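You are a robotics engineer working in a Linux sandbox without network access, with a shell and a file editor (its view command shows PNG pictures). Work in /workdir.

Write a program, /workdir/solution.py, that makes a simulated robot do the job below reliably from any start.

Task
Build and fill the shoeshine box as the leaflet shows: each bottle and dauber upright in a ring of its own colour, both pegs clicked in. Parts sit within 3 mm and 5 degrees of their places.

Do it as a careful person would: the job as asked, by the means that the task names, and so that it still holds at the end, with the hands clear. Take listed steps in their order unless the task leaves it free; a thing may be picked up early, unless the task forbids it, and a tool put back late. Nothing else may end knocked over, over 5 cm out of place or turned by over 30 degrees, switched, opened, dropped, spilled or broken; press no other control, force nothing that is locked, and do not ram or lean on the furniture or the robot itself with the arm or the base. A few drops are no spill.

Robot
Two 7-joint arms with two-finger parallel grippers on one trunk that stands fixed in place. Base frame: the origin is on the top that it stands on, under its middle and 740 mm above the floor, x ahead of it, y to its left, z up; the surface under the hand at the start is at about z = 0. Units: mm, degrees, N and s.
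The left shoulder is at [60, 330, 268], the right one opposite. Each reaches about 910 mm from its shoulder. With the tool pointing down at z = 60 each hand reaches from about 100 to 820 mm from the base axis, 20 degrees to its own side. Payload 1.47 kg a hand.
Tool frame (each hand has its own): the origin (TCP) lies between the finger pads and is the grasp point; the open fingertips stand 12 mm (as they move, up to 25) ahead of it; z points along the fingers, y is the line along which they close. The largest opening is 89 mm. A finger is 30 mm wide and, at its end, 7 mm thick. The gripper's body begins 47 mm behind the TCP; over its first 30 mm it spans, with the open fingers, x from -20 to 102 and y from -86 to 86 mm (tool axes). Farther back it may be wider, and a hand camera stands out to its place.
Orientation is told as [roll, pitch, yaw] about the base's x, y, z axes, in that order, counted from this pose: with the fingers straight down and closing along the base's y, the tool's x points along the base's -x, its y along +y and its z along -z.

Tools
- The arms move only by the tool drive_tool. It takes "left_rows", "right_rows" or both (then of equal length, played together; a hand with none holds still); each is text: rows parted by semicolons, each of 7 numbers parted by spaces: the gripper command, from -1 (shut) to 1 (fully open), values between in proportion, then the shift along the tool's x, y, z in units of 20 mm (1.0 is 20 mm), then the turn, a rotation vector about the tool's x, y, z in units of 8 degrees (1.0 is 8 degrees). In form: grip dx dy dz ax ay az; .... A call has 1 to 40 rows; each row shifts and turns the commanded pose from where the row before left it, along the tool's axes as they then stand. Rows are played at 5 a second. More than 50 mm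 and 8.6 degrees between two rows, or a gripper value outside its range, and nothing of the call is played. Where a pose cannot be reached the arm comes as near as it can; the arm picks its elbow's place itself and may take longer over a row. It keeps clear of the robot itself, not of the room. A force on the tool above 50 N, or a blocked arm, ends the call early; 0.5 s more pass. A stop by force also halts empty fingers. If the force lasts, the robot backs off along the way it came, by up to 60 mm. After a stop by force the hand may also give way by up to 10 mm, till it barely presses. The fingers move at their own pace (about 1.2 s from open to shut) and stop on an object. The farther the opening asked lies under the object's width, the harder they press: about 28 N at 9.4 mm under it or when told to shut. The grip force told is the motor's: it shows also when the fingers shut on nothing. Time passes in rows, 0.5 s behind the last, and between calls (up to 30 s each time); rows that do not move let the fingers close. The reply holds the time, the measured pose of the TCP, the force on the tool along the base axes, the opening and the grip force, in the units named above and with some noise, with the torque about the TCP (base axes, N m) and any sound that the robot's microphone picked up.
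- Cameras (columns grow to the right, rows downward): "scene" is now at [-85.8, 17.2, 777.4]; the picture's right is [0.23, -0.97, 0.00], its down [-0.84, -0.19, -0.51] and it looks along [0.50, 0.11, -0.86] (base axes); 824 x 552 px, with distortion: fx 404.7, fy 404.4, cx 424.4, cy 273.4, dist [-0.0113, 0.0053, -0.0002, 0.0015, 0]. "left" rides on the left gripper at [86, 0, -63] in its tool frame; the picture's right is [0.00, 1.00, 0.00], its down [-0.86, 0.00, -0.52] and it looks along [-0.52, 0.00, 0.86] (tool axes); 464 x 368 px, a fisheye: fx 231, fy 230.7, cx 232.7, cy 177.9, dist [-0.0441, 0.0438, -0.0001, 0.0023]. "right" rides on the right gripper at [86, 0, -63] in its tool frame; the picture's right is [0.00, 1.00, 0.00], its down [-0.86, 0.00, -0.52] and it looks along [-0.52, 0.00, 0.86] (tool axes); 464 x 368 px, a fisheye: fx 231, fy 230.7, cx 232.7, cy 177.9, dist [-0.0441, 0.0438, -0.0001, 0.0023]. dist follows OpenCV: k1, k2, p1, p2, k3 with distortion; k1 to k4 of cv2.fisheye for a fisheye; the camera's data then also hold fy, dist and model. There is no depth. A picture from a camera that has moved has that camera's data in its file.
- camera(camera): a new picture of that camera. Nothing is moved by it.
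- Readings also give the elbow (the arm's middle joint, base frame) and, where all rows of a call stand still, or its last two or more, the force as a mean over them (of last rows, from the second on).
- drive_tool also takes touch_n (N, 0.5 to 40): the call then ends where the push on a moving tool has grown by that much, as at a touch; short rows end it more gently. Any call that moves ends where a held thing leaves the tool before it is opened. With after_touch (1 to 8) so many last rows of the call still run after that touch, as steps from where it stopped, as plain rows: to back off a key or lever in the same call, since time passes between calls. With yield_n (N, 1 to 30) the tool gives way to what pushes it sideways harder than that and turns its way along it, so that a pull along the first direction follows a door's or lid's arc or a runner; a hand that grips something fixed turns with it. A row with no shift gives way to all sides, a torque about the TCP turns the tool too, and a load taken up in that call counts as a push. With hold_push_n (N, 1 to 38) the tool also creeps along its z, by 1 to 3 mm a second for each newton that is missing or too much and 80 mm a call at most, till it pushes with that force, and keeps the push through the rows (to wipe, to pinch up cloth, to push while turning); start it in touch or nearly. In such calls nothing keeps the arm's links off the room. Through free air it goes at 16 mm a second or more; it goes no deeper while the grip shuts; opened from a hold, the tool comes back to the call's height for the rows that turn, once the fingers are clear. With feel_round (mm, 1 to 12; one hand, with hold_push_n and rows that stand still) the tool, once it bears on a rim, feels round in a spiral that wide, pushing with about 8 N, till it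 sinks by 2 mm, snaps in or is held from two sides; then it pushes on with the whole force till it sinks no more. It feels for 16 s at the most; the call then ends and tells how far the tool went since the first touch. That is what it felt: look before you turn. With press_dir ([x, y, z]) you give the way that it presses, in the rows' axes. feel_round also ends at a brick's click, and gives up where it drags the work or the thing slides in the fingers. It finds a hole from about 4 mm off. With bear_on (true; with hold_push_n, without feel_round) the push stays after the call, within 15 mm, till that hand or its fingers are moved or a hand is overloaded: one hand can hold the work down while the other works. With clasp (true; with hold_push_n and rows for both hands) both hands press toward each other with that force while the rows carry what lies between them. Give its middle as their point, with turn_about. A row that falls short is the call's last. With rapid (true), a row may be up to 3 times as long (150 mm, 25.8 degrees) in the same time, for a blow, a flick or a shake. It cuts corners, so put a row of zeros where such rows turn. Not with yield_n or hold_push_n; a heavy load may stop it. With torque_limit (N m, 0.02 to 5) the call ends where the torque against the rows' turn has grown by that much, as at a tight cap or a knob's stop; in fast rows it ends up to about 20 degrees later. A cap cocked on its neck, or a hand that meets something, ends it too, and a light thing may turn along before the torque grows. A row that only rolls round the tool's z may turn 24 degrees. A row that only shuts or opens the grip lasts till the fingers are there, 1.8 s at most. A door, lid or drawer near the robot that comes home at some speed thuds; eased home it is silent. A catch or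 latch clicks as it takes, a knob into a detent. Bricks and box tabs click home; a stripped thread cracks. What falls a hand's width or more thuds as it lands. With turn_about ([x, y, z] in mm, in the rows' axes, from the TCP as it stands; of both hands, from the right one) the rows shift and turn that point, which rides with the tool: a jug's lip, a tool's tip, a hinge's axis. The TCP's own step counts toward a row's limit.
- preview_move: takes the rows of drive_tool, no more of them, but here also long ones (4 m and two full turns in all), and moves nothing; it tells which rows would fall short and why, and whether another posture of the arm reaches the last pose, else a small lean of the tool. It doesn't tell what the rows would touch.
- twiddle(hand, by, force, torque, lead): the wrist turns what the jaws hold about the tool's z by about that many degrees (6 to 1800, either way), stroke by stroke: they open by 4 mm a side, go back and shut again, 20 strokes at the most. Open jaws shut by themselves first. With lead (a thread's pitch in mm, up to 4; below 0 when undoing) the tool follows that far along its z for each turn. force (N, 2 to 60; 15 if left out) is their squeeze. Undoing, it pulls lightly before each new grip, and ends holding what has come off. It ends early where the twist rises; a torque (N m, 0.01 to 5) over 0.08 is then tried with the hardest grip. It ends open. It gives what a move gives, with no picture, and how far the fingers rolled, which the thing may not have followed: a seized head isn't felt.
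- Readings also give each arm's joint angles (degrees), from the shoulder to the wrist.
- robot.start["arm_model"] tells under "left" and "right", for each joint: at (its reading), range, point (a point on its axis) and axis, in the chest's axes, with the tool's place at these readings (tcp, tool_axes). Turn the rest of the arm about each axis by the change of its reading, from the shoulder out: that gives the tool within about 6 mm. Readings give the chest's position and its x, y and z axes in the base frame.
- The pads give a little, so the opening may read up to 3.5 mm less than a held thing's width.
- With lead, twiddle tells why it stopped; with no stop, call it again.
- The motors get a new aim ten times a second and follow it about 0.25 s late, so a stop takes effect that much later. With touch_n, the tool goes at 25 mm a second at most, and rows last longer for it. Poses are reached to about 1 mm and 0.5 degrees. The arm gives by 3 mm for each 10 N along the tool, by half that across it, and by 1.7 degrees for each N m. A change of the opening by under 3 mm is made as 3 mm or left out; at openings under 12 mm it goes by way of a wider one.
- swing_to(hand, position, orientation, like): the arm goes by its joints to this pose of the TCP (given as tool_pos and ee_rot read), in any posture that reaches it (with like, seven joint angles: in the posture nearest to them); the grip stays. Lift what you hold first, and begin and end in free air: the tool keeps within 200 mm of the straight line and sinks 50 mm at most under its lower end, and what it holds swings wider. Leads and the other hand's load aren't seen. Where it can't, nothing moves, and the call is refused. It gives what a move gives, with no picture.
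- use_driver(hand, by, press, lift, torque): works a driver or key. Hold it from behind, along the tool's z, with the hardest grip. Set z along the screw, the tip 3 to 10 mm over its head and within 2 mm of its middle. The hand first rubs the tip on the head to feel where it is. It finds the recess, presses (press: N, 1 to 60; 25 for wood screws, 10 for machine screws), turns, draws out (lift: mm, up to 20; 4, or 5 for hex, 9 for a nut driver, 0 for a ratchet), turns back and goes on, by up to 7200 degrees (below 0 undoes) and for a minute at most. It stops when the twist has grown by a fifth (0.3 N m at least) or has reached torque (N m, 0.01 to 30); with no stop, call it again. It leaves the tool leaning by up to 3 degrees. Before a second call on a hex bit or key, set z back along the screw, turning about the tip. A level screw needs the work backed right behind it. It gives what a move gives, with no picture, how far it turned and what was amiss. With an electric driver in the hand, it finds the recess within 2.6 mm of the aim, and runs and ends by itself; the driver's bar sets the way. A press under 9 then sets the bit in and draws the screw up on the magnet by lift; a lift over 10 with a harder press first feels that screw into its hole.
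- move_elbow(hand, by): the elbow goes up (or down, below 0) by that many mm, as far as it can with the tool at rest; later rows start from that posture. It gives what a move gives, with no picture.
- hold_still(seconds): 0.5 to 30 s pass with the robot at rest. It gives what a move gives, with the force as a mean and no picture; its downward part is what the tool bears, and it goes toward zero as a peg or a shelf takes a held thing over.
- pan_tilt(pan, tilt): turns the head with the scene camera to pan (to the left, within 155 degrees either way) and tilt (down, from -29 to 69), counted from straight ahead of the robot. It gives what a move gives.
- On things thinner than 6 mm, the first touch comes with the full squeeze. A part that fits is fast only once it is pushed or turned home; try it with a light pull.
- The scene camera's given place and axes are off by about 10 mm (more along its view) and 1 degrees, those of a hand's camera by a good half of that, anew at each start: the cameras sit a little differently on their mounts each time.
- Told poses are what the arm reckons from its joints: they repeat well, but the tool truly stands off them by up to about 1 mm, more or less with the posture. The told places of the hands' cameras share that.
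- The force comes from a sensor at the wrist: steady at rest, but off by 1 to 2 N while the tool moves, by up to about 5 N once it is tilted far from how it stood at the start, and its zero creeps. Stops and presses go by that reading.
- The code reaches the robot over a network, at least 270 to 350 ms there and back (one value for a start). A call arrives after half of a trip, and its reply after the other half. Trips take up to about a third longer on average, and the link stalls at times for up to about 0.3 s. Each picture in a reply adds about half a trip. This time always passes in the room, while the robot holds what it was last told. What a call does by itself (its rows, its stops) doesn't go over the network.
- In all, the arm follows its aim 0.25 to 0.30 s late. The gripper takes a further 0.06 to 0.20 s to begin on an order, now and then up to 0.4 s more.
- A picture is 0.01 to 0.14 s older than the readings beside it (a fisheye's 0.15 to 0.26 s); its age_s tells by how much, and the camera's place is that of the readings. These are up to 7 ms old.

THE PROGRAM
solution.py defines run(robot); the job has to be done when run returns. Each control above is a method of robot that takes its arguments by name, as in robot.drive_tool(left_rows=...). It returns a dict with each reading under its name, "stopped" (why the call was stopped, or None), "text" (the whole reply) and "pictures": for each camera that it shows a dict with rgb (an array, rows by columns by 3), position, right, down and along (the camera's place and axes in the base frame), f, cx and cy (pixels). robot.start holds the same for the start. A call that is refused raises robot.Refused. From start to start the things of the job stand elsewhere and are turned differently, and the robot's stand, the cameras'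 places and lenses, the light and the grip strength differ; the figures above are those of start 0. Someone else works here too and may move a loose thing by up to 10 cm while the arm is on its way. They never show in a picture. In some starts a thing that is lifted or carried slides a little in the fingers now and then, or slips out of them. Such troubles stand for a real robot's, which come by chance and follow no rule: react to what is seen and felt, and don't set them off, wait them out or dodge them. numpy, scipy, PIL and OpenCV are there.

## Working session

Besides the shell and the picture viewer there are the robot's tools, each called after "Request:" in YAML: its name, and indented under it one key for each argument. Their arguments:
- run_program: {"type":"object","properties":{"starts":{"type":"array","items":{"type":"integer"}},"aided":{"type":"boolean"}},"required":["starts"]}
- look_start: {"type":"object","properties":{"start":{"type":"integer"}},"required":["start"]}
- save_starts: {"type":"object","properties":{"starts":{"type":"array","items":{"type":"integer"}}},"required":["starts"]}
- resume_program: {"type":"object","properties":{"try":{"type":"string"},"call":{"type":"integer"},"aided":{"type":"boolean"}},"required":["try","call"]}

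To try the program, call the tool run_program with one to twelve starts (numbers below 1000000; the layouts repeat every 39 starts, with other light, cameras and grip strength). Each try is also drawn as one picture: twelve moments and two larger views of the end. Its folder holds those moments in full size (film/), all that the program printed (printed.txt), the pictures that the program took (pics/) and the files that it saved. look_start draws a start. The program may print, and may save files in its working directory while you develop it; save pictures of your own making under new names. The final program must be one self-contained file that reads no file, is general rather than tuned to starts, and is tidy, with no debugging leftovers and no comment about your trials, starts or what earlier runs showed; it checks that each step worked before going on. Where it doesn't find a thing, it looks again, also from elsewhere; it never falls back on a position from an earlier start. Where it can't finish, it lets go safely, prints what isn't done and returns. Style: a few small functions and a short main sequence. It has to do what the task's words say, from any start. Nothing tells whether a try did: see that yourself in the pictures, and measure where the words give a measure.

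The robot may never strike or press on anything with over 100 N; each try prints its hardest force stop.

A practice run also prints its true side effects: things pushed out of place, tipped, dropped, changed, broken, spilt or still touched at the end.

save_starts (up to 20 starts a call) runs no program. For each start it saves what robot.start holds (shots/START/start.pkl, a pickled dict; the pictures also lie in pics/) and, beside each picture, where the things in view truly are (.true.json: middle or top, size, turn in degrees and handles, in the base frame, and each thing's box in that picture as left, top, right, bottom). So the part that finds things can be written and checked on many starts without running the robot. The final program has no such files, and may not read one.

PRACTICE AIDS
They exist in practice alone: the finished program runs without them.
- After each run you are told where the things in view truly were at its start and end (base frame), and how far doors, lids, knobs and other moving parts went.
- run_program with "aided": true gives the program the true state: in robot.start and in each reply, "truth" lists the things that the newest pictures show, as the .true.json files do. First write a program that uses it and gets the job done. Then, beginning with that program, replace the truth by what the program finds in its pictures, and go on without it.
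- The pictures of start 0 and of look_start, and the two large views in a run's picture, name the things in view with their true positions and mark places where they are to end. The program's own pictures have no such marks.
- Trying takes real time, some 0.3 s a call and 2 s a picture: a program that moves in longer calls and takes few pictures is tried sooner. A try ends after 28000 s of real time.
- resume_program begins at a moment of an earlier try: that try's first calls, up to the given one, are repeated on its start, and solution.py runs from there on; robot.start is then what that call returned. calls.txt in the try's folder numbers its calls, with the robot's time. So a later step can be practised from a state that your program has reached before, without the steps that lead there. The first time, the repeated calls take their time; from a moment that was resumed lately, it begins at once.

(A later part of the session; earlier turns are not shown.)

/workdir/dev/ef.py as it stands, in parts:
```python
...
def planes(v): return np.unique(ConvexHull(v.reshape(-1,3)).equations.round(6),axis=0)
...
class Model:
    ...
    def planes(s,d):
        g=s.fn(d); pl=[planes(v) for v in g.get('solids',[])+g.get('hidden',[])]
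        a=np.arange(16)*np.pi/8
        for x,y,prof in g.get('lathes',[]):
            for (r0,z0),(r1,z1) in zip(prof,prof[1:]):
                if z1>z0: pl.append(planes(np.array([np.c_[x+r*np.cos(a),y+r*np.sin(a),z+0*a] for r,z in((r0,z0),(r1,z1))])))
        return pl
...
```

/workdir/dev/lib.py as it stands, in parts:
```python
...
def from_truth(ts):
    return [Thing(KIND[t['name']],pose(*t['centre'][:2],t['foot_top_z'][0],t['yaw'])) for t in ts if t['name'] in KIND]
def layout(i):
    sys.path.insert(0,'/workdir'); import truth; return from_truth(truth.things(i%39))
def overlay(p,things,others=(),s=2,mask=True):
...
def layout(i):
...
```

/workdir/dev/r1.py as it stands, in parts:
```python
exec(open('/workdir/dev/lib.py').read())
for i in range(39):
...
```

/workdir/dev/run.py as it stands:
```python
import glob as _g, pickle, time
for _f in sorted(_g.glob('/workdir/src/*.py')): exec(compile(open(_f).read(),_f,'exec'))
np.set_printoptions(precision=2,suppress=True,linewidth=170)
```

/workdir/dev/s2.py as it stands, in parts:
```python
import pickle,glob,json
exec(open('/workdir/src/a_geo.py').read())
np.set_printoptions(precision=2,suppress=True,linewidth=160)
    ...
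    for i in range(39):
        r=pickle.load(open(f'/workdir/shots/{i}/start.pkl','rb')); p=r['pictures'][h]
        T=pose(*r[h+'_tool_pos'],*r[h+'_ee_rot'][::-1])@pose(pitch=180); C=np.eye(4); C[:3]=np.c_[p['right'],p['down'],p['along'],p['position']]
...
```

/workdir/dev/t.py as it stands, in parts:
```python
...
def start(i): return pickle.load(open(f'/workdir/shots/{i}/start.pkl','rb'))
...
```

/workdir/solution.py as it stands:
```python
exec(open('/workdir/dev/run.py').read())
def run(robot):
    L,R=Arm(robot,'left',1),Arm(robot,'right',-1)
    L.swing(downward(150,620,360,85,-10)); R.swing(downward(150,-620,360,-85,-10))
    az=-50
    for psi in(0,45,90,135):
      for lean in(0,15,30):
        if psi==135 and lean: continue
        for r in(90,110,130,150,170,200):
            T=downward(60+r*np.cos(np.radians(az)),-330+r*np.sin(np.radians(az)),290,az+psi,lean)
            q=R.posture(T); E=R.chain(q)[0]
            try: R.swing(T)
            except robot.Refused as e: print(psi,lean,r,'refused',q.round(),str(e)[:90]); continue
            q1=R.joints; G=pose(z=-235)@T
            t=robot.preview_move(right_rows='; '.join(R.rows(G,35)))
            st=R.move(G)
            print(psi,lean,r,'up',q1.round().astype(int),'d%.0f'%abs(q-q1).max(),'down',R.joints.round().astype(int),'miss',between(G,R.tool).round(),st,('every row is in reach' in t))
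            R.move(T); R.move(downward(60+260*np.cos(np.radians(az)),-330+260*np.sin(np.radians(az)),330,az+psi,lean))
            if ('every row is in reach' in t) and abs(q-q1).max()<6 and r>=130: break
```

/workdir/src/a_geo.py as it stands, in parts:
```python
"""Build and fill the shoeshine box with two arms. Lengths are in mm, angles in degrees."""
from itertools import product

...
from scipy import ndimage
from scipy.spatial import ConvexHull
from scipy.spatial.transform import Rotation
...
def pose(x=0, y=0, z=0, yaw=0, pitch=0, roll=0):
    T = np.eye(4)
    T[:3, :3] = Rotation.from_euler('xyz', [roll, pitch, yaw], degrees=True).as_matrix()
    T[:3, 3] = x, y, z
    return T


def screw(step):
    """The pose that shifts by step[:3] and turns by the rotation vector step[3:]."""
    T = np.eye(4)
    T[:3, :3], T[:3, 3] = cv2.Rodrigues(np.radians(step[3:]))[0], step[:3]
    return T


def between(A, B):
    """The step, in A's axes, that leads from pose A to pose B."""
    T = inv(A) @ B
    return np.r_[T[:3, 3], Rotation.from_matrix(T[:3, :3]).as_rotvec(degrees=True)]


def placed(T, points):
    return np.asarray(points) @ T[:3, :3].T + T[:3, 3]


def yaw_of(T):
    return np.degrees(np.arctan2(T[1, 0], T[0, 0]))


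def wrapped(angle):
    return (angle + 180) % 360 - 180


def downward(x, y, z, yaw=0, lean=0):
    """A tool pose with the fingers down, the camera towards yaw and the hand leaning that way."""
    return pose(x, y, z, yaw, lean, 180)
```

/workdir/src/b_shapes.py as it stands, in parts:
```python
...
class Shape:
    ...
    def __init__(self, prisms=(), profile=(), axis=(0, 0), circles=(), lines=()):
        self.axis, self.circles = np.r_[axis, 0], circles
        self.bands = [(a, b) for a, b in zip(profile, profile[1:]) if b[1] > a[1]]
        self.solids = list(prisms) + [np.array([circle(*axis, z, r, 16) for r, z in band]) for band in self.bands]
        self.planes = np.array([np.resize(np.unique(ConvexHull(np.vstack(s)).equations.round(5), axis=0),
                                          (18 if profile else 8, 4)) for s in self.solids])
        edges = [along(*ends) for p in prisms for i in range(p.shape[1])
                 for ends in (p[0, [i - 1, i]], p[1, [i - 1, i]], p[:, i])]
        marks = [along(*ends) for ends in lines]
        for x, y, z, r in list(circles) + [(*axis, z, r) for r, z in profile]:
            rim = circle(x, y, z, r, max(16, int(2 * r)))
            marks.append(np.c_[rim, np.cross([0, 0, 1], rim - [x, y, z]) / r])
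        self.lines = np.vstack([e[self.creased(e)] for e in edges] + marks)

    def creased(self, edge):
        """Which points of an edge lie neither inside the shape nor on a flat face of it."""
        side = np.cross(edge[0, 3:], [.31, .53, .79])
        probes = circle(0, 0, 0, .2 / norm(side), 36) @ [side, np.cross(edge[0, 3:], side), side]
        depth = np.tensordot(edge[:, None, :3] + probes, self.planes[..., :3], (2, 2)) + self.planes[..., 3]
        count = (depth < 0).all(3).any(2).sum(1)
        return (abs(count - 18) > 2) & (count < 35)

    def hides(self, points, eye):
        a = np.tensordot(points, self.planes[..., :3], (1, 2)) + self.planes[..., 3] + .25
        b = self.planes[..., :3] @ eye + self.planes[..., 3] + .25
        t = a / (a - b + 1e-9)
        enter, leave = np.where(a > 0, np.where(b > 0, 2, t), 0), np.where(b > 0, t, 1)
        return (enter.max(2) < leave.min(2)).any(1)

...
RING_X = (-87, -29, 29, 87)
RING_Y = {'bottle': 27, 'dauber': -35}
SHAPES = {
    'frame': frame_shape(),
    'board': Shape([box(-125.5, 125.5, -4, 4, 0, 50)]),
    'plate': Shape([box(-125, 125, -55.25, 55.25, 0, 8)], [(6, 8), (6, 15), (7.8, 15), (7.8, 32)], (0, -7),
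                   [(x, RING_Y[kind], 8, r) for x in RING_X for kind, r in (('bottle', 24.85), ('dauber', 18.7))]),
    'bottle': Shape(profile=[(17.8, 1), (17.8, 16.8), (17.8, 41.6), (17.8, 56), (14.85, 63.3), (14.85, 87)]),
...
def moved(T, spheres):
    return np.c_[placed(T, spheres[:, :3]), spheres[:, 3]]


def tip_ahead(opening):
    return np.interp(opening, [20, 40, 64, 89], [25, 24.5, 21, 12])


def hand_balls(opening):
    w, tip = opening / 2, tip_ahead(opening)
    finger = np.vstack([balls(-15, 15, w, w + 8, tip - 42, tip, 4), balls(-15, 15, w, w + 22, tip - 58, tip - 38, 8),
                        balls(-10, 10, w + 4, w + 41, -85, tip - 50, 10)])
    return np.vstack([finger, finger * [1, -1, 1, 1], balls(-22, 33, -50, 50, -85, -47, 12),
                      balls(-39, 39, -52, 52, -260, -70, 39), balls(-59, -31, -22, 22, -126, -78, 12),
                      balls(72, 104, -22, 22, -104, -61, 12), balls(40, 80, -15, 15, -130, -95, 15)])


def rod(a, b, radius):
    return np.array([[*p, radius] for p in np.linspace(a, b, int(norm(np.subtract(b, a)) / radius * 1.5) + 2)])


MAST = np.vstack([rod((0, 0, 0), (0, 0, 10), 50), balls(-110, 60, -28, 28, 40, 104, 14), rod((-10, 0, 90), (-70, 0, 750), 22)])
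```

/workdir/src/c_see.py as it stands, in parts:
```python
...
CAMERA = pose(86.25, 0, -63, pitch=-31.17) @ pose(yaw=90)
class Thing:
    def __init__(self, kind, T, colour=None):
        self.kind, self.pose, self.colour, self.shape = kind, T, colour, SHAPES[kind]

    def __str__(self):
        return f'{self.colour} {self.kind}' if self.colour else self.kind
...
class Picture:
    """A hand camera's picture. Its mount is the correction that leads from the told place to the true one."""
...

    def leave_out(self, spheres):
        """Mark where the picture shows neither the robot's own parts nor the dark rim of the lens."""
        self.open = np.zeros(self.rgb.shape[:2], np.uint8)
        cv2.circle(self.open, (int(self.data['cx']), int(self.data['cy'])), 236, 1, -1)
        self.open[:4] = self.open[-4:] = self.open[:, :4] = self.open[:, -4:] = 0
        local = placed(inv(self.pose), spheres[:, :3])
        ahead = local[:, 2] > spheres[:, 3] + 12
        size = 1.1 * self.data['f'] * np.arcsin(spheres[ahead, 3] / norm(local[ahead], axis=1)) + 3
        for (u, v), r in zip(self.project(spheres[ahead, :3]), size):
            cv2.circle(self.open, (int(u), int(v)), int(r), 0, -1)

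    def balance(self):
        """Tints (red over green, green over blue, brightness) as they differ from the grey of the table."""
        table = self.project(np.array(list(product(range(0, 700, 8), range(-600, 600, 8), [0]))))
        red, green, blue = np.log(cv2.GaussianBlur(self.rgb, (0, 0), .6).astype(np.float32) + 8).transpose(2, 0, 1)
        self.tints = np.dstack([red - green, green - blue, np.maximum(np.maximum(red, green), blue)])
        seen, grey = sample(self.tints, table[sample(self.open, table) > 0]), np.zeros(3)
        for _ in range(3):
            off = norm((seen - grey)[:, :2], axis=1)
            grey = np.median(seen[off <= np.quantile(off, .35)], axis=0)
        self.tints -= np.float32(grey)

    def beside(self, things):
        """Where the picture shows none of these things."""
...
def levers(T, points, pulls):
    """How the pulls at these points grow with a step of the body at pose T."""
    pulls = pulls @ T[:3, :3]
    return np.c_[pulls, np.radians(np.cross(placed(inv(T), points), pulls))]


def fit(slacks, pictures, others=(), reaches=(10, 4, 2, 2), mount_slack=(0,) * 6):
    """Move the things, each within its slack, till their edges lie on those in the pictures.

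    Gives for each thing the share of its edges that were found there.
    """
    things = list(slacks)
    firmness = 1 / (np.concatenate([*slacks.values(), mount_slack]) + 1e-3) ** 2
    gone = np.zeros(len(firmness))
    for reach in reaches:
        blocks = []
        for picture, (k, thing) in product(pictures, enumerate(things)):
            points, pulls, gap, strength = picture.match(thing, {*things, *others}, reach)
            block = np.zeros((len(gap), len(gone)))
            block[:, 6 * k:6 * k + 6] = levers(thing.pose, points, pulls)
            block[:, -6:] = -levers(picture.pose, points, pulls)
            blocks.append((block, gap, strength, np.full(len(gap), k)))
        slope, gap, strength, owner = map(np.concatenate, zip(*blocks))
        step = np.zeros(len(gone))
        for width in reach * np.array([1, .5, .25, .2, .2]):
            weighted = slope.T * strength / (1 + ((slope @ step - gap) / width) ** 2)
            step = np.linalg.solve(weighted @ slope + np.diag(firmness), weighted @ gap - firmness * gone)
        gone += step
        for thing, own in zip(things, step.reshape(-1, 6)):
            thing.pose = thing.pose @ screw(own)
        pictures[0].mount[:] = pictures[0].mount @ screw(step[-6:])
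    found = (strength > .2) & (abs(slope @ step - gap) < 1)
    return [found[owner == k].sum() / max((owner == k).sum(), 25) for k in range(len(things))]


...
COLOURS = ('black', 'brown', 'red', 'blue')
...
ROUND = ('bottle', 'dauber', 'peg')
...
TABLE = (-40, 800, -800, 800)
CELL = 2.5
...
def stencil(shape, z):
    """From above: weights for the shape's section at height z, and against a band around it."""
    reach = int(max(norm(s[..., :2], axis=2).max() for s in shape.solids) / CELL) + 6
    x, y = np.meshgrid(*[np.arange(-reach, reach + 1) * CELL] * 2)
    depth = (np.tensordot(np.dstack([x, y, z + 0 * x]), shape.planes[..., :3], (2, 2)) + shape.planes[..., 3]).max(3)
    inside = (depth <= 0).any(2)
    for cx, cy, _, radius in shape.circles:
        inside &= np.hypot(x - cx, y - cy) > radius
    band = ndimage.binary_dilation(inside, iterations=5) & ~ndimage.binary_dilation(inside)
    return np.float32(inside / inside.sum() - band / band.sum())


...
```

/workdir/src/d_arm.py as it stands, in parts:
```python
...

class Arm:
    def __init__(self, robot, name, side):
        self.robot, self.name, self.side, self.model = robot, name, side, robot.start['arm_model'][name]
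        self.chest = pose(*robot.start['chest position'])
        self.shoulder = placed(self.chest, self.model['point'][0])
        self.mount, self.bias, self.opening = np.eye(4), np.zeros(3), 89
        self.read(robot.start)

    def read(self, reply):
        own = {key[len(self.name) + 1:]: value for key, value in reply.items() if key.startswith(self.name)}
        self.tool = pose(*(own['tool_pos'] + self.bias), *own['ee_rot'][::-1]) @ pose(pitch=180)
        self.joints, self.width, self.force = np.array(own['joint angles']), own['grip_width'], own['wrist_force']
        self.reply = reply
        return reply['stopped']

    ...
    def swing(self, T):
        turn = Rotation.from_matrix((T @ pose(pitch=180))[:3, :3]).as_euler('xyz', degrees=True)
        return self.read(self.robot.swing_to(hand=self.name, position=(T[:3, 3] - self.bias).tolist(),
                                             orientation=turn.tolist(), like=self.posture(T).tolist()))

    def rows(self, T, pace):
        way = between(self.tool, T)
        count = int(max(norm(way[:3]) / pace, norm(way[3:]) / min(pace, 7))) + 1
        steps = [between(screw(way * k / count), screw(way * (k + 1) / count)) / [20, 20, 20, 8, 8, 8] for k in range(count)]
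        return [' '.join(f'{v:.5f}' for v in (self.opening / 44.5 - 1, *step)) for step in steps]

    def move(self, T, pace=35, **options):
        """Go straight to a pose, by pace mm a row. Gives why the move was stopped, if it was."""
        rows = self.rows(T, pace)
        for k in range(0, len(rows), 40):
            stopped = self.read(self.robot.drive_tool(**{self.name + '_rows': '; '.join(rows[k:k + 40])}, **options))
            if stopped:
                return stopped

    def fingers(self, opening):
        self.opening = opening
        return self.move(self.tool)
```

```bash
cd /workdir
python3 - <<'E'
s=open('/workdir/src/b_shapes.py').read()
s=s.replace('''        self.lines = np.vstack([e[self.creased(e)] for e in edges] + marks)

''','''        self.lines = np.vstack([e[self.creased(e)] for e in edges] + marks)
        self.radius, self.height = norm(self.lines[:, :2], axis=1).max(), self.lines[:, 2].max()

    def depth(self, points):
        """How far the points lie outside each face of each solid."""
        return np.tensordot(points, self.planes[..., :3], (-1, 2)) + self.planes[..., 3]

''')
s=s.replace('''        depth = np.tensordot(edge[:, None, :3] + probes, self.planes[..., :3], (2, 2)) + self.planes[..., 3]
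        count = (depth < 0).all(3).any(2).sum(1)
''','''        count = (self.depth(edge[:, None, :3] + probes) < 0).all(3).any(2).sum(1)
''')
s=s.replace('''        a = np.tensordot(points, self.planes[..., :3], (1, 2)) + self.planes[..., 3] + .25
        b = self.planes[..., :3] @ eye + self.planes[..., 3] + .25
''','''        a, b = self.depth(points) + .25, self.depth(eye) + .25
''')
s=s.replace("def hand_balls(opening):","@cache\ndef hand_balls(opening):")
s+='''
COLUMNS = np.vstack([rod((60, y, 0), (60, y, 300), 56) for y in (330, -330)])
'''
open('/workdir/src/b_shapes.py','w').write(s)
s=open('/workdir/src/a_geo.py').read()
s=s.replace("from itertools","from functools import cache\nfrom itertools").replace("from scipy.spatial import ConvexHull","from scipy.spatial import ConvexHull, distance")
open('/workdir/src/a_geo.py','w').write(s)
s=open('/workdir/src/c_see.py').read()
s=s.replace('''        self.kind, self.pose, self.colour, self.shape = kind, T, colour, SHAPES[kind]
''','''        self.kind, self.pose, self.colour, self.shape = kind, T, colour, SHAPES[kind]
        self.hinge = np.eye(4)
''')
s=s.replace("levers(thing.pose, points, pulls)","levers(thing.pose @ thing.hinge, points, pulls)")
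s=s.replace("thing.pose = thing.pose @ screw(own)","thing.pose = thing.pose @ thing.hinge @ screw(own) @ inv(thing.hinge)")
s=s.replace('''    reach = int(max(norm(s[..., :2], axis=2).max() for s in shape.solids) / CELL) + 6
''','''    reach = int(shape.radius / CELL) + 6
''')
s=s.replace('''    depth = (np.tensordot(np.dstack([x, y, z + 0 * x]), shape.planes[..., :3], (2, 2)) + shape.planes[..., 3]).max(3)
    inside = (depth <= 0).any(2)
''','''    inside = (shape.depth(np.dstack([x, y, z + 0 * x])) <= 0).all(3).any(2)
''')
open('/workdir/src/c_see.py','w').write(s)
E
cat >> src/d_arm.py <<'E'

    def rise(self):
        return self.move(above(self.tool))

    def hub(self, T):
        """The pose like T from which the arm can swing clear of the mast, its own column and the leaflet."""
        bearing = self.bearing(T)
        safe = self.side * np.clip(self.side * bearing, -50, 45)
        reach = np.clip(norm(T[:2, 3] - self.shoulder[:2]), 290, 420)
        hub = pose(*self.shoulder[:2], 330, safe) @ pose(reach, yaw=-bearing)
        hub[:3, :3] = hub[:3, :3] @ T[:3, :3]
        return hub

    def travel(self, T):
        """Go high over the table to a place above T, if the hand can get down to T from there."""
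        stopped = self.rise() or self.move(self.hub(self.tool)) or self.swing(self.hub(T))
        way = self.rows(above(T), 45) + self.rows(T, 45, above(T))
        if not stopped and 'every row is in reach' not in self.robot.preview_move(**{self.name + '_rows': '; '.join(way)}):
            self.barred.append(T)
            return 'out of reach'
        return stopped or self.move(above(T))

    def span(self, T):
        """How far the wrist is from the shoulder."""
        arm = placed(T, [0, 0, -247]) - self.shoulder
        return np.hypot(arm @ T[:3, 2], norm(np.cross(arm, T[:3, 2])) - 76)

    def ease(self, T, opening, things):
        """The room in mm that the hand has at T, less something for a cramped or stretched arm."""
        near, far = self.span(T), self.span(above(T))
        twist = abs(wrapped(yaw_of(T) - self.bearing(T)))
        if near < 100 or far > 630 or twist > 160 or any(abs(between(T, B)).max() < 10 for B in self.barred):
            return -99
        return clearance(moved(T, hand_balls(opening)), things) - (max(150 - near, 0) + max(far - 590, 0) + max(twist - 135, 0)) / 12

    def look(self):
        picture = Picture(self.robot.camera(camera=self.name)['pictures'][self.name], self.mount)
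        tool = picture.told @ inv(CAMERA)
        self.bias, self.tool = self.bias + tool[:3, 3] - self.tool[:3, 3], tool
        picture.leave_out(np.vstack([MAST, COLUMNS, moved(tool, hand_balls(round(self.width)))]))
        return picture


def above(T):
    return pose(z=max(CRUISE - T[2, 3], 0)) @ T


def clearance(spheres, things, most=12):
    centres, radii = spheres[:, :3], spheres[:, 3]
    gaps = [distance.cdist(centres, MAST[:, :3]) - MAST[:, 3] - 10, distance.cdist(centres[:, :2], COLUMNS[[0, -1], :2]) - 62]
    least = min(most, (np.hstack(gaps).min(1) - radii).min())
    for thing in things:
        local = placed(inv(thing.pose), centres)
        near = (norm(local[:, :2], axis=1) - radii < thing.shape.radius + most) & (local[:, 2] - radii < thing.shape.height + most)
        if near.any():
            least = min(least, (thing.shape.depth(local[near]).max(2).min(1) - radii[near]).min())
    return least
E
python3 - <<'E'
s=open('/workdir/src/d_arm.py').read()
s=s.replace("class Arm:","CRUISE = 280\n\n\nclass Arm:")
s=s.replace("self.mount, self.bias, self.opening = np.eye(4), np.zeros(3), 89","self.mount, self.bias, self.opening, self.barred = np.eye(4), np.zeros(3), 89, []")
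s=s.replace('''    def rows(self, T, pace):
        way = between(self.tool, T)''','''    def rows(self, T, pace, start=None):
        way = between(self.tool if start is None else start, T)''')
open('/workdir/src/d_arm.py','w').write(s)
E
cat > src/e_plan.py <<'E'


# ---------------------------------------------------------------- planning

PINCH = {  # where the fingers take each kind of thing, and its width there
    'board': ((0, 0, 36), 8), 'plate': ((0, -7, 21), 15.6), 'bottle': ((0, 0, 74), 29.7), 'dauber': ((0, 0, 70), 17.2),
    'bar': ((0, 0, 15), 40), 'peg': ((0, 0, 40.5), 17.8), 'rest': ((-20, 3.9, 12), 53),
}
WIDE, NARROW = 16, 8


def turns(kind):
    """The turns after which a thing looks the same."""
    return [pose(yaw=a) for a in range(0, 360, 15 if kind in ROUND else 180 if kind in ('board', 'bar') else 360)]


def grips(kind):
    """Tool poses in the thing's own axes, each with a cost."""
    (x, y, z), width = PINCH[kind]
    yaws = {'plate': range(0, 360, 15), 'rest': (0, 180)}.get(kind, [0])
    shifts = (0, 30, -30, 60, -60) if kind in ('board', 'bar') else [0]
    for yaw, shift, lean in product(yaws, shifts, (0, 15, -15, 30, -30)):
        slant = np.sin(np.radians(lean))
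        grip = downward(x + shift, y, z, yaw, lean) @ pose(-16 * slant, 0, 10 - 6 * abs(slant) - tip_ahead(width))
        yield abs(lean) / 10 + abs(shift) / 20 + (kind == 'plate') * abs(yaw % 180 - 90) / 30, grip


def easiest(arm, kind, poses, grip, spare, things):
    """Of these poses of a thing and their likes, the one where this grip is easiest, and how easy it is."""
    opening = round(PINCH[kind][1] + spare)
    options = [(arm.ease(T @ turn @ grip, opening, things), T @ turn) for T in poses for turn in turns(kind)]
    return max(options, key=lambda o: o[0] - abs(wrapped(yaw_of(o[1] @ grip) - arm.bearing(o[1]))) / 400)


def plan(arms, thing, seats, things):
    """The best way to bring a thing to one of the seats: its worth, the arm, and the tool's pose for taking it."""
    others, best = [t for t in things if t is not thing], (-99, None, None)
    for (cost, grip), arm in product(sorted(grips(thing.kind), key=lambda g: g[0]), arms):
        if best[0] > 13 - cost:
            break
        taking, T = easiest(arm, thing.kind, [thing.pose], grip, WIDE, others)
        if taking > 0:
            setting, _ = easiest(arm, thing.kind, seats, grip, NARROW, others)
            worth = min(taking, setting) + max(taking, setting) / 6 - cost - norm(T[:2, 3] - arm.shoulder[:2]) / 1000
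            if setting > 0 and worth > best[0]:
                best = worth, arm, T @ grip
    return best


def free_spots(thing, things):
    """Places on the table, in reach of both arms, with the most room around them."""
    others = [t for t in things if t is not thing]
    spots = [pose(x, y) for x in range(130, 480, 25) for y in range(-250, 251, 25)]
    return sorted(spots, key=lambda T: abs(T[1, 3]) / 20 - clearance(np.array([[*T[:2, 3], 20, 0]]), others, 90))[:3]


def seats(thing, frame, plate):
    """The thing that takes this one, and the places for it in that one's axes."""
    if thing.kind in RING_Y:
        return [pose(RING_X[COLOURS.index(thing.colour)], RING_Y[thing.kind], -25.5)]
E
cat > dev/p1.py <<'E'
exec(open('/workdir/dev/lib.py').read())
class Fake: pass
def leaflet(i):
    return None
for i in map(int,sys.argv[1:]) if sys.argv[1:] else range(39):
    r=Fake(); r.start=pickle.load(open(f'/workdir/shots/{i}/start.pkl','rb')); arms=[Arm(r,'left',1),Arm(r,'right',-1)]
    T=layout(i); F=T[[t.kind for t in T].index('frame')].pose; t0=time.time(); s=''
    def of(k): return [t for t in T if t.kind==k]
    P=[None]
    def S(t):
        k=t.kind
        if k=='board': c=[F@pose(0,y,12) for y in(-68,68)]
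        if k=='plate': c=[F@pose(0,0,37.5,a) for a in(0,180)]
        if k in RING_Y: c=[of('plate')[0].pose@pose(RING_X[COLOURS.index(t.colour)],RING_Y[k],-25.5)]
        if k=='bar': c=[F@pose(0,0,126.5)]
        if k=='peg': c=[F@pose(x,0,121.5+8) for x in(-134,134)]
        if k=='rest': c=[of('plate')[0].pose@pose(z=112.5)]
        return [x for x in c if not any(norm(o.pose[:3,3]-x[:3,3])<1 for o in of(k))]
    for k in('board','plate','bottle','dauber','bar','peg','rest'):
        todo=of(k); n=0
        while todo:
            n+=1
            (w,arm,G),t=max(((plan(arms,t,S(t),T),t) for t in todo),key=lambda o:o[0][0]); seats_=S(t); relay=arm is None
            if relay:
                (w,arm,G),t=max(((plan(arms,t,free_spots(t,T),T),t) for t in todo),key=lambda o:o[0][0]); seats_=free_spots(t,T)
                if arm is None or n>9: s+=' FAIL(%s)'%t; todo.remove(t); continue
            g=inv(t.pose)@G; lean=np.degrees(np.arcsin(-G[2,0])); 
            e,t.pose=easiest(arm,k,seats_,g,NARROW,[o for o in T if o is not t])
            if relay or w<9 or abs(lean)>1: s+=' %s%s%s:%.0f'%('RELAY-' if relay else '',k[:3],arm.name[0].upper(),w)+('/l%.0f'%lean if abs(lean)>1 else '')+('/o%.0f'%abs(g[0,3]) if k in('board','bar') and abs(g[0,3])>15 else '')
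            if not relay: todo.remove(t)
    print(i,'%.0fs'%(time.time()-t0),s,flush=True)
E
python3 dev/p1.py
```

```text
0 2s  dauL:12/l15 dauL:8/l30 pegR:10/l30 resR:8
1 2s  boaL:11/l-15 botL:12/l15 pegL:10/l15 resR:8
2 1s  boaL:11/l-15 botL:12/l15 dauL:11/l15 resR:8
3 2s  dauL:4 resR:7
4 2s  dauL:11/l15 resR:8
5 2s  botR:12/l15 dauL:12/l15 resR:8
6 1s  dauL:12/l15 pegR:10/l15 resR:8
7 2s  boaL:12/l-15 boaL:12/l-15 botL:12/l15 dauR:12/l15 dauL:11/l15 resR:8
8 1s  boaL:11/l-15 resR:8
9 2s  boaR:12/l-15 resR:7
10 1s  dauL:11/l15 resR:8
11 2s  boaL:12/l-15 boaL:12/l-15 botR:12/l15 dauL:11/l15 dauL:9/l30 resR:8
12 2s  boaL:12/l-15 boaL:11/l-15 botL:12/l15 botL:12/l15 botL:11/l30 dauL:11/l15 resR:8
13 2s  boaL:11/l-15 botR:12/l15 dauL:11/l15 pegL:10/l15 resR:8
14 2s  dauL:11/l15 dauL:11/l15 resR:8
15 1s  botL:12/l15 dauL:12/l15 resR:8
16 2s  boaL:12/l-15 botL:11/l15 dauL:12/l15 dauL:8/l30 resR:8
17 1s  resR:8
18 2s  botL:12/l15 dauL:11/l15 pegL:10/l30 resR:8
19 2s  botL:12/l15 dauR:10/l-15 resR:8
20 2s  dauR:11/l15 resR:8
21 3s  boaL:12/l-15 boaL:11/l-15 dauR:12/l15 dauL:11/l15 dauL:11/l-15 resR:8
22 2s  plaR:12/l-15 dauR:12/l15 dauR:11/l15 resR:8
23 2s  botR:12/l15 dauL:12/l15 dauL:11/l-15 resR:8
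24 1s  boaL:11/l-15 dauL:12/l15 resR:8
25 1s  resR:8
26 2s  boaL:12/l-15 dauL:11/l-15 resR:8
27 2s  boaR:12/l-15 boaR:8/o60 dauL:12/l15 dauL:11/l15 resR:8
28 2s  boaR:12/l-15 dauL:11/l15 pegR:10/l15 resR:8
29 2s  boaL:12/l-15 boaL:12/l-15 botL:12/l15 dauL:11/l15 resR:8
30 2s  botL:12/l-15 resR:8
31 1s  boaL:12/l-15 boaL:11/l-15 botL:12/l15 dauL:12/l15 resR:8
32 1s  resR:8
33 2s  boaL:11/l-15 botR:12/l15 dauR:12/l15 resR:8
34 2s  dauL:12/l15 dauR:11/l15 pegR:10/l15 resR:8
35 1s  botL:11/l15 resR:8
36 2s  boaR:12/l-15 boaL:10/l-30 dauL:11/l15 pegR:11/l30 resR:8
37 2s  dauL:12/l15 dauL:11/l15 resR:8
38 2s  botR:12/l15 resR:8
```

```bash
cd /workdir; python3 - <<'E'
s=open('/workdir/src/e_plan.py').read()
s=s[:s.index("def seats(")].rstrip()+'\n'
open('/workdir/src/e_plan.py','w').write(s)
E
cat > src/f_job.py <<'E'


# ---------------------------------------------------------------- the job

VIEWS = [(330, 560, 380, 40, -15), (470, 300, 400, 0, -20), (400, 0, 380, -10, -10), (200, 30, 380, -90, -10),
         (330, 130, 380, 90, -10), (150, 620, 360, 85, -10)]
ENTRIES = {'board': (90, 55), 'plate': (118, 30), 'bottle': (39,), 'dauber': (39,), 'bar': (19,), 'peg': (33,), 'rest': (20,)}
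NUDGES = [(0, 0), (0, 0), (.8, 0), (-.8, 0), (0, .8), (0, -.8), (1.5, 0), (-1.5, 0), (0, 1.5), (0, -1.5)]
ON_TABLE, IN_HAND = (3, 3, 0, 0, 0, 2), (1, 1, 1, 1, 2, 1)


class Failed(Exception):
    pass


def check(trouble):
    if trouble:
        raise Failed(trouble)


class Job:
    def __init__(self, robot):
        self.arms = [Arm(robot, 'left', 1), Arm(robot, 'right', -1)]
        self.built, self.about = [Thing('frame', None)], [Thing('leaflet', None), Thing('block', None)]
        self.loose = ([Thing(kind, None) for kind in ('plate', 'rest', 'bar', 'board', 'board')]
                      + [Thing(kind, None, colour) for kind, colour in product(RING_Y, COLOURS)]
                      + [Thing('peg', None), Thing('peg', None)])

    def known(self, but=None):
        return [t for t in self.built + self.about + self.loose if t is not but and t.pose is not None]

    def part(self, kind):
        return next(t for t in self.built + self.loose + self.about if t.kind == kind)

    def views(self, arm):
        return [downward(x, arm.side * y, z, arm.side * yaw, lean) for x, y, z, yaw, lean in VIEWS]

    def park(self, but=None):
        for arm in self.arms:
            if arm is not but and norm(between(arm.tool, self.views(arm)[-1])) > 20:
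                check(arm.travel(self.views(arm)[-1]))

    def look_around(self):
        self.park()
        pictures = []
        for arm in self.arms:
            for view in self.views(arm):
                check(arm.swing(view))
                pictures.append(arm.look().balance())
        return pictures

    def find(self, thing, pictures, area=TABLE):
        likeness = spot(thing, pictures, self.known(thing), area)
        slack = (10, 10, 10, 2, 2, 5) if thing.kind == 'leaflet' else (10, 10, 0, 0, 0, 0 if thing.kind in ROUND else 5)
        fit({thing: slack}, pictures, self.known(), (14, 6, 3) if thing.kind == 'leaflet' else (5, 3, 2))
        return likeness

    def survey(self):
        pictures = self.look_around()
        marks = [self.part(kind) for kind in ('frame', 'plate', 'rest')]
        for thing in marks:
            spot(thing, pictures, self.known())
        for arm in self.arms:
            own = [p for p in pictures if p.mount is arm.mount]
            fit(dict.fromkeys(marks, (10, 10, 0, 0, 0, 5)), own, (), (14, 6, 4, 3, 2), (5, 5, 6, 1, 1, 1))
            for picture in own:
                picture.leave_out(89)
                picture.balance()
        self.find(self.part('leaflet'), pictures, (400, 900, -800, 800))
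        for thing in self.loose[2:5] + [self.part('block')] + self.loose[5:]:
            self.find(thing, pictures)

    def seats(self, thing):
        """The part that takes this thing, and the free places for it in that part's axes."""
        base = self.part('plate' if thing.kind in RING_Y else 'bar' if thing.kind in ('peg', 'rest') else 'frame')
        if thing.kind in RING_Y:
            return base, [pose(RING_X[COLOURS.index(thing.colour)], RING_Y[thing.kind], -25.5)]
        toe = 180 * (base.pose[:3, 0] @ self.part('plate').pose[:3, 0] < 0)
        places = {'board': [pose(0, y, 12) for y in (-68, 68)], 'plate': [pose(0, 0, 37.5, yaw) for yaw in (0, 180)],
                  'bar': [pose(0, 0, 126.5)], 'peg': [pose(x, 0, -5) for x in (-134, 134)], 'rest': [pose(0, 0, 23.5, toe)]}
        return base, [T for T in places[thing.kind]
                      if all(norm((t.pose - base.pose @ T)[:3, 3]) > 10 for t in self.built if t.kind == thing.kind)]

    def goals(self, thing):
        base, places = self.seats(thing)
        return [pose(z=8 * (thing.kind == 'peg')) @ base.pose @ T for T in places]

    def still_there(self, arm, thing):
        """Look whether the thing stands where it was seen, and take its place anew."""
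        pictures, trial = [arm.look().balance()], Thing(thing.kind, None, thing.colour)
        x, y, reach = *thing.pose[:2, 3], thing.shape.radius + 60
        likeness = spot(trial, pictures, self.known(thing), (x - reach, x + reach, y - reach, y + reach))
        if likeness < .15 or norm((trial.pose - thing.pose)[:2, 3]) > 15:
            return False
        fit({thing: ON_TABLE}, pictures, self.known(), (8, 4, 2, 2))
        return True

    def take(self, arm, thing, T):
        width, grip = PINCH[thing.kind][1], inv(thing.pose) @ T
        self.park(but=arm)
        arm.opening = width + WIDE
        check(arm.travel(T))
        for height in thing.shape.height - PINCH[thing.kind][0][2] + 30, 0:
            if not self.still_there(arm, thing):
                arm.rise()
                pictures = self.look_around()
                for other in self.loose:
                    self.find(other, pictures)
                raise Failed('it has been moved')
            options = {} if height else dict(pace=5, touch_n=5)
            check(arm.move(pose(z=height) @ thing.pose @ grip, **options))
        arm.fingers(0)
        if not -5 < arm.width - width < 3:
            arm.fingers(width + WIDE)
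            raise Failed('the fingers missed it')
        arm.held = inv(arm.tool) @ thing.pose
        thing.hinge = inv(arm.held) @ pose(z=15)
        check(arm.rise())

    def watch(self, arm, thing, base, reaches):
        """Measure in one picture where the held thing and the part that takes it are."""
        picture, before = arm.look(), base.pose
        thing.pose = arm.tool @ arm.held
        shares = fit({thing: IN_HAND, base: ON_TABLE}, [picture], self.known(), reaches)
        arm.held = inv(arm.tool) @ thing.pose
        for other in self.built:
            if other is not base:
                other.pose = base.pose @ inv(before) @ other.pose
        return shares

    def insert(self, arm, thing, base, seat):
        def over(height, nudge=(0, 0)):
            return base.pose @ pose(*nudge, height) @ seat @ inv(arm.held)

        heights = ENTRIES[thing.kind]
        self.watch(arm, thing, base, (10, 5, 3, 2))
        check(arm.move(over(heights[0] + 8)))
        for top, bottom in zip(heights, heights[1:] + (-2,)):
            for nudge in NUDGES:
                for _ in range(3):
                    self.watch(arm, thing, base, (5, 3, 2))
                    step = between(arm.tool @ arm.held, over(top) @ arm.held)
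                    check(arm.move(over(top, nudge), 5))
                    if norm(step[:2]) < 1 and norm(step[3:]) < .7:
                        break
                arm.move(over(bottom, nudge), 2.5, touch_n=5)
                if (arm.tool - over(max(bottom, 0)))[2, 3] < (12 if thing.kind == 'peg' else 2.5):
                    break
                check(arm.move(over(top, nudge), 5))
            else:
                raise Failed('it does not go in')

    def press(self, arm, thing):
        arm.move(arm.tool, hold_push_n=26, press_dir=(-arm.tool[2, :3]).tolist())

    def put(self, arm, thing):
        base, _ = self.seats(thing)
        ease, T = easiest(arm, thing.kind, self.goals(thing), inv(arm.held), NARROW, self.known(thing))
        seat = inv(base.pose) @ pose(z=-8 * (thing.kind == 'peg')) @ T
        check(arm.travel(T @ inv(arm.held)))
        self.insert(arm, thing, base, seat)
        if thing.kind == 'peg':
            arm.move(pose(z=-20) @ arm.tool, 1.5, touch_n=26)
        thing.pose, thing.hinge = arm.tool @ arm.held, np.eye(4)
        arm.fingers(PINCH[thing.kind][1] + NARROW)
        self.loose.remove(thing)
        self.built.append(thing)
        check(arm.rise())

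    def build(self, kind):
        for _ in range(10):
            plans = [(plan(self.arms, t, self.goals(t), self.known()), t) for t in self.loose if t.kind == kind]
            if not plans:
                return
            (_, arm, T), thing = max(plans, key=lambda p: p[0][0])
            try:
                self.take(arm, thing, T)
            except Failed as trouble:
                print(f'{thing}: {trouble}')
                continue
            self.put(arm, thing)


def run(robot):
    job = Job(robot)
    job.survey()
    for kind in 'board', 'plate', 'bottle', 'dauber', 'bar', 'peg', 'rest':
        job.build(kind)
    job.park()
E
python3 - <<'E'
s=open('/workdir/src/c_see.py').read()
s=s.replace('''    def leave_out(self, spheres):
        """Mark where the picture shows neither the robot's own parts nor the dark rim of the lens."""
''','''    def leave_out(self, opening):
        """Mark where the picture shows neither the robot's own parts nor the dark rim of the lens."""
        spheres = np.vstack([MAST, COLUMNS, moved(self.told @ inv(CAMERA), hand_balls(opening))])
''')
s=s.replace('''        self.tints -= np.float32(grey)
''','''        self.tints -= np.float32(grey)
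        return self
''')
open('/workdir/src/c_see.py','w').write(s)
s=open('/workdir/src/d_arm.py').read()
s=s.replace("picture.leave_out(np.vstack([MAST, COLUMNS, moved(tool, hand_balls(round(self.width)))]))","picture.leave_out(round(self.width))")
open('/workdir/src/d_arm.py','w').write(s)
E
cat > dev/run.py <<'E'
exec(open('/workdir/dev/lib.py').read())
import traceback
LOG=open('log.txt','w'); N=[0]; TRUTH={}; JOB=[None]; T0=time.time()
def log(*a): print(*a,file=LOG,flush=True)
def f1(v): return '['+' '.join('%.1f'%x for x in np.ravel(v))+']'
class Spy:
    def __init__(s,r): s.r=r; s.start=r.start; s.Refused=r.Refused
    def __getattr__(s,k):
        def call(**kw):
            N[0]+=1
            try: r=getattr(s.r,k)(**kw)
            except s.r.Refused as e: N[0]-=0; log(N[0],k,'REFUSED',e); raise
            if r.get('truth'): TRUTH['t']=r['truth']
            h='left' if 'left_rows' in kw or kw.get('hand')=='left' else 'right'
            opt={a:b for a,b in kw.items() if not a.endswith('rows')}
            snd={a:b for a,b in r.items() if 'sound' in a or 'hear' in a}
            if k=='drive_tool' and (opt or r['stopped'] or snd): log('  ',N[0],h[0],opt,'z%.1f'%r[h+'_tool_pos'][2],'F',f1(r[h+'_wrist_force']),'M',r[h+'_moment'],'w',r[h+'_grip_width'],(r['stopped'] or '')[:100],snd or '')
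            elif r.get('stopped'): log('  ',N[0],k,r['stopped'])
            elif k=='preview_move' and 'every row is in reach' not in r: log('  ',N[0],r['text'][:300])
            return r
        return call
def true_err(t):
    c=[o for o in from_truth(TRUTH.get('t',[])) if o.kind==t.kind]
    if not c: return ''
    o=min(c,key=lambda o:norm((o.pose-t.pose)[:3,3])); e=(t.pose-o.pose)[:3,3]
    return ' err%s'%f1(e)+('' if t.kind in ROUND else ' %.1f'%((yaw_of(t.pose)-yaw_of(o.pose)+90)%180-90))
_fit=fit
def fit(slacks,pictures,others=(),*a,**k):
    before={t:t.pose for t in slacks}; r=_fit(slacks,pictures,others,*a,**k)
    if len(pictures)<5:
        log('  ',N[0],'fit',' | '.join('%s %s q%.2f%s'%(t,f1(between(before[t]@t.hinge,t.pose@t.hinge)),q,true_err(t)) for t,q in zip(slacks,r)))
        p=pictures[-1]; cv2.imwrite('fit%03d.jpg'%N[0],overlay(p,list(slacks),others)[...,::-1])
        pickle.dump((p.data,p.mount,p.open,[(t.kind,t.colour,before.get(t,t.pose),t.pose,t.hinge,slacks.get(t)) for t in {*slacks,*others}]),open('fit%03d.pkl'%N[0],'wb'))
    return r
_spot=spot
def spot(thing,pictures,known,*a):
    r=_spot(thing,pictures,known,*a)
    if len(pictures)<5 or JOB[0].built[1:] or r<.3: log('  ',N[0],'spot',thing,'%.2f'%r,f1(thing.pose[:3,3]))
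    return r
def traced(name):
    f=getattr(Job,name)
    def g(s,*a,**k):
        JOB[0]=s
        log(N[0],name,*[x.name if isinstance(x,Arm) else '%s yaw%.0f lean%.0f'%(f1(x[:3,3]),yaw_of(x),np.degrees(np.arcsin(-x[2,0]))) if isinstance(x,np.ndarray) else x for x in a if not isinstance(x,list)])
        try: return f(s,*a,**k)
        except Failed as e: log(N[0],name,'FAILED',e); raise
        finally:
            pickle.dump(([(t.kind,t.colour,t.pose,t.hinge) for t in s.built],[(t.kind,t.colour,t.pose,t.hinge) for t in s.about],[(t.kind,t.colour,t.pose,t.hinge) for t in s.loose],[{k:v for k,v in vars(a).items() if k in('mount','bias','opening','model','held')} for a in s.arms]),open('state%03d.pkl'%N[0],'wb'))
            if name=='survey': log('mounts',*[f1(between(np.eye(4),a.mount)) for a in s.arms])
    setattr(Job,name,g)
for _n in('survey','take','put'): traced(_n)
_run=run
def run(robot):
    try: _run(Spy(robot))
    finally: log('END',N[0],'real %.0f'%(time.time()-T0))
E
echo "exec(open('/workdir/dev/run.py').read())" > solution.py; python3 -c "exec(open('solution.py').read())"; rm -f log.txt
```

```text
(no output)
```

Request:
run_program:
  starts: [0]
  aided: true

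```text
start 0: the program crashed; ended at 1191 s after 682 calls; force stops 0; side effects: none; picture: runs/014_start0/film.png
truly, at the start (base frame, mm): shoeshine frame middle [387.0, 82.0, 75.0], turned -164.0 degrees; side board middle [240.0, -240.0, 31.0], turned -90.0 degrees; side board middle [290.0, -240.0, 31.0], turned -90.0 degrees; cream bottle middle [145.0, 219.0, 44.0], turned -123.0 degrees; cream dauber middle [81.0, 419.0, 43.0], turned -116.0 degrees; cream bottle middle [262.0, 592.0, 44.0], turned -174.0 degrees; cream dauber middle [210.0, 396.0, 43.0], turned -168.0 degrees; cream bottle middle [261.0, 484.0, 44.0], turned -58.0 degrees; cream dauber middle [319.0, 260.0, 43.0], turned 26.0 degrees; cream bottle middle [233.0, 239.0, 44.0], turned 123.0 degrees; cream dauber middle [143.0, 45.0, 43.0], turned 85.0 degrees; hole plate middle [469.0, 362.0, 16.0], turned -93.0 degrees; top bar middle [344.0, -236.0, 19.0], turned -94.0 degrees; footrest middle [463.0, -163.0, 14.0], turned -80.0 degrees; lock peg middle [692.0, -164.0, 21.0], turned 108.0 degrees; lock peg middle [606.0, -193.0, 21.0], turned 79.0 degrees
truly, at the end (base frame, mm): shoeshine frame middle [387.0, 82.0, 75.0], turned -164.0 degrees; side board middle [240.0, -240.0, 31.0], turned -90.0 degrees; side board middle [290.0, -240.0, 31.0], turned -90.0 degrees; cream bottle middle [145.0, 219.0, 44.0], turned -123.0 degrees; cream dauber middle [81.0, 419.0, 43.0], turned -116.0 degrees; cream bottle middle [423.0, 64.0, 57.0], turned 112.0 degrees; cream dauber middle [405.0, 124.0, 56.0], turned 88.0 degrees; cream bottle middle [367.0, 48.0, 57.0], turned 169.0 degrees; cream dauber middle [350.0, 109.0, 56.0], turned -3.0 degrees; cream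 bottle middle [311.0, 33.0, 57.0], turned 35.0 degrees; cream dauber middle [293.0, 92.0, 56.0], turned 176.0 degrees; hole plate middle [387.0, 82.0, 54.0], turned -164.0 degrees; top bar middle [344.0, -236.0, 19.0], turned -94.0 degrees; footrest middle [463.0, -163.0, 14.0], turned -80.0 degrees; lock peg middle [692.0, -164.0, 21.0], turned 108.0 degrees; lock peg middle [606.0, -193.0, 21.0], turned 79.0 degrees
board: it has been moved
board: it has been moved
board: it has been moved
board: it has been moved
board: it has been moved
board: it has been moved
board: it has been moved
board: it has been moved
board: it has been moved
board: it has been moved
plate: it has been moved
blue bottle: out of reach
blue bottle: out of reach
blue bottle: out of reach
blue bottle: out of reach
black bottle: out of reach
black bottle: out of reach
black bottle: out of reach
black dauber: out of reach
black dauber: out of reach
black dauber: out of reach
black dauber: out of reach
black dauber: out of reach
Traceback (most recent call last):
  File "<string>", line 54, in run
  File "/workdir/src/f_job.py", line 188, in run
    job.build(kind)
    ~~~~~~~~~^^^^^^
  File "/workdir/src/f_job.py", line 177, in build
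    self.take(arm, thing, T)
    ~~~~~~~~~^^^^^^^^^^^^^^^
  File "<string>", line 45, in g
  File "/workdir/src/f_job.py", line 99, in take
    width, grip = PINCH[thing.kind][1], inv(thing.pose) @ T
                                        ~~~~~~~~~~~~~~~~^~~
ValueError: matmul: Input operand 1 does not have enough dimensions (has 0, gufunc core with signature (n?,k),(k,m?)->(n?,m?) requires 1)
```

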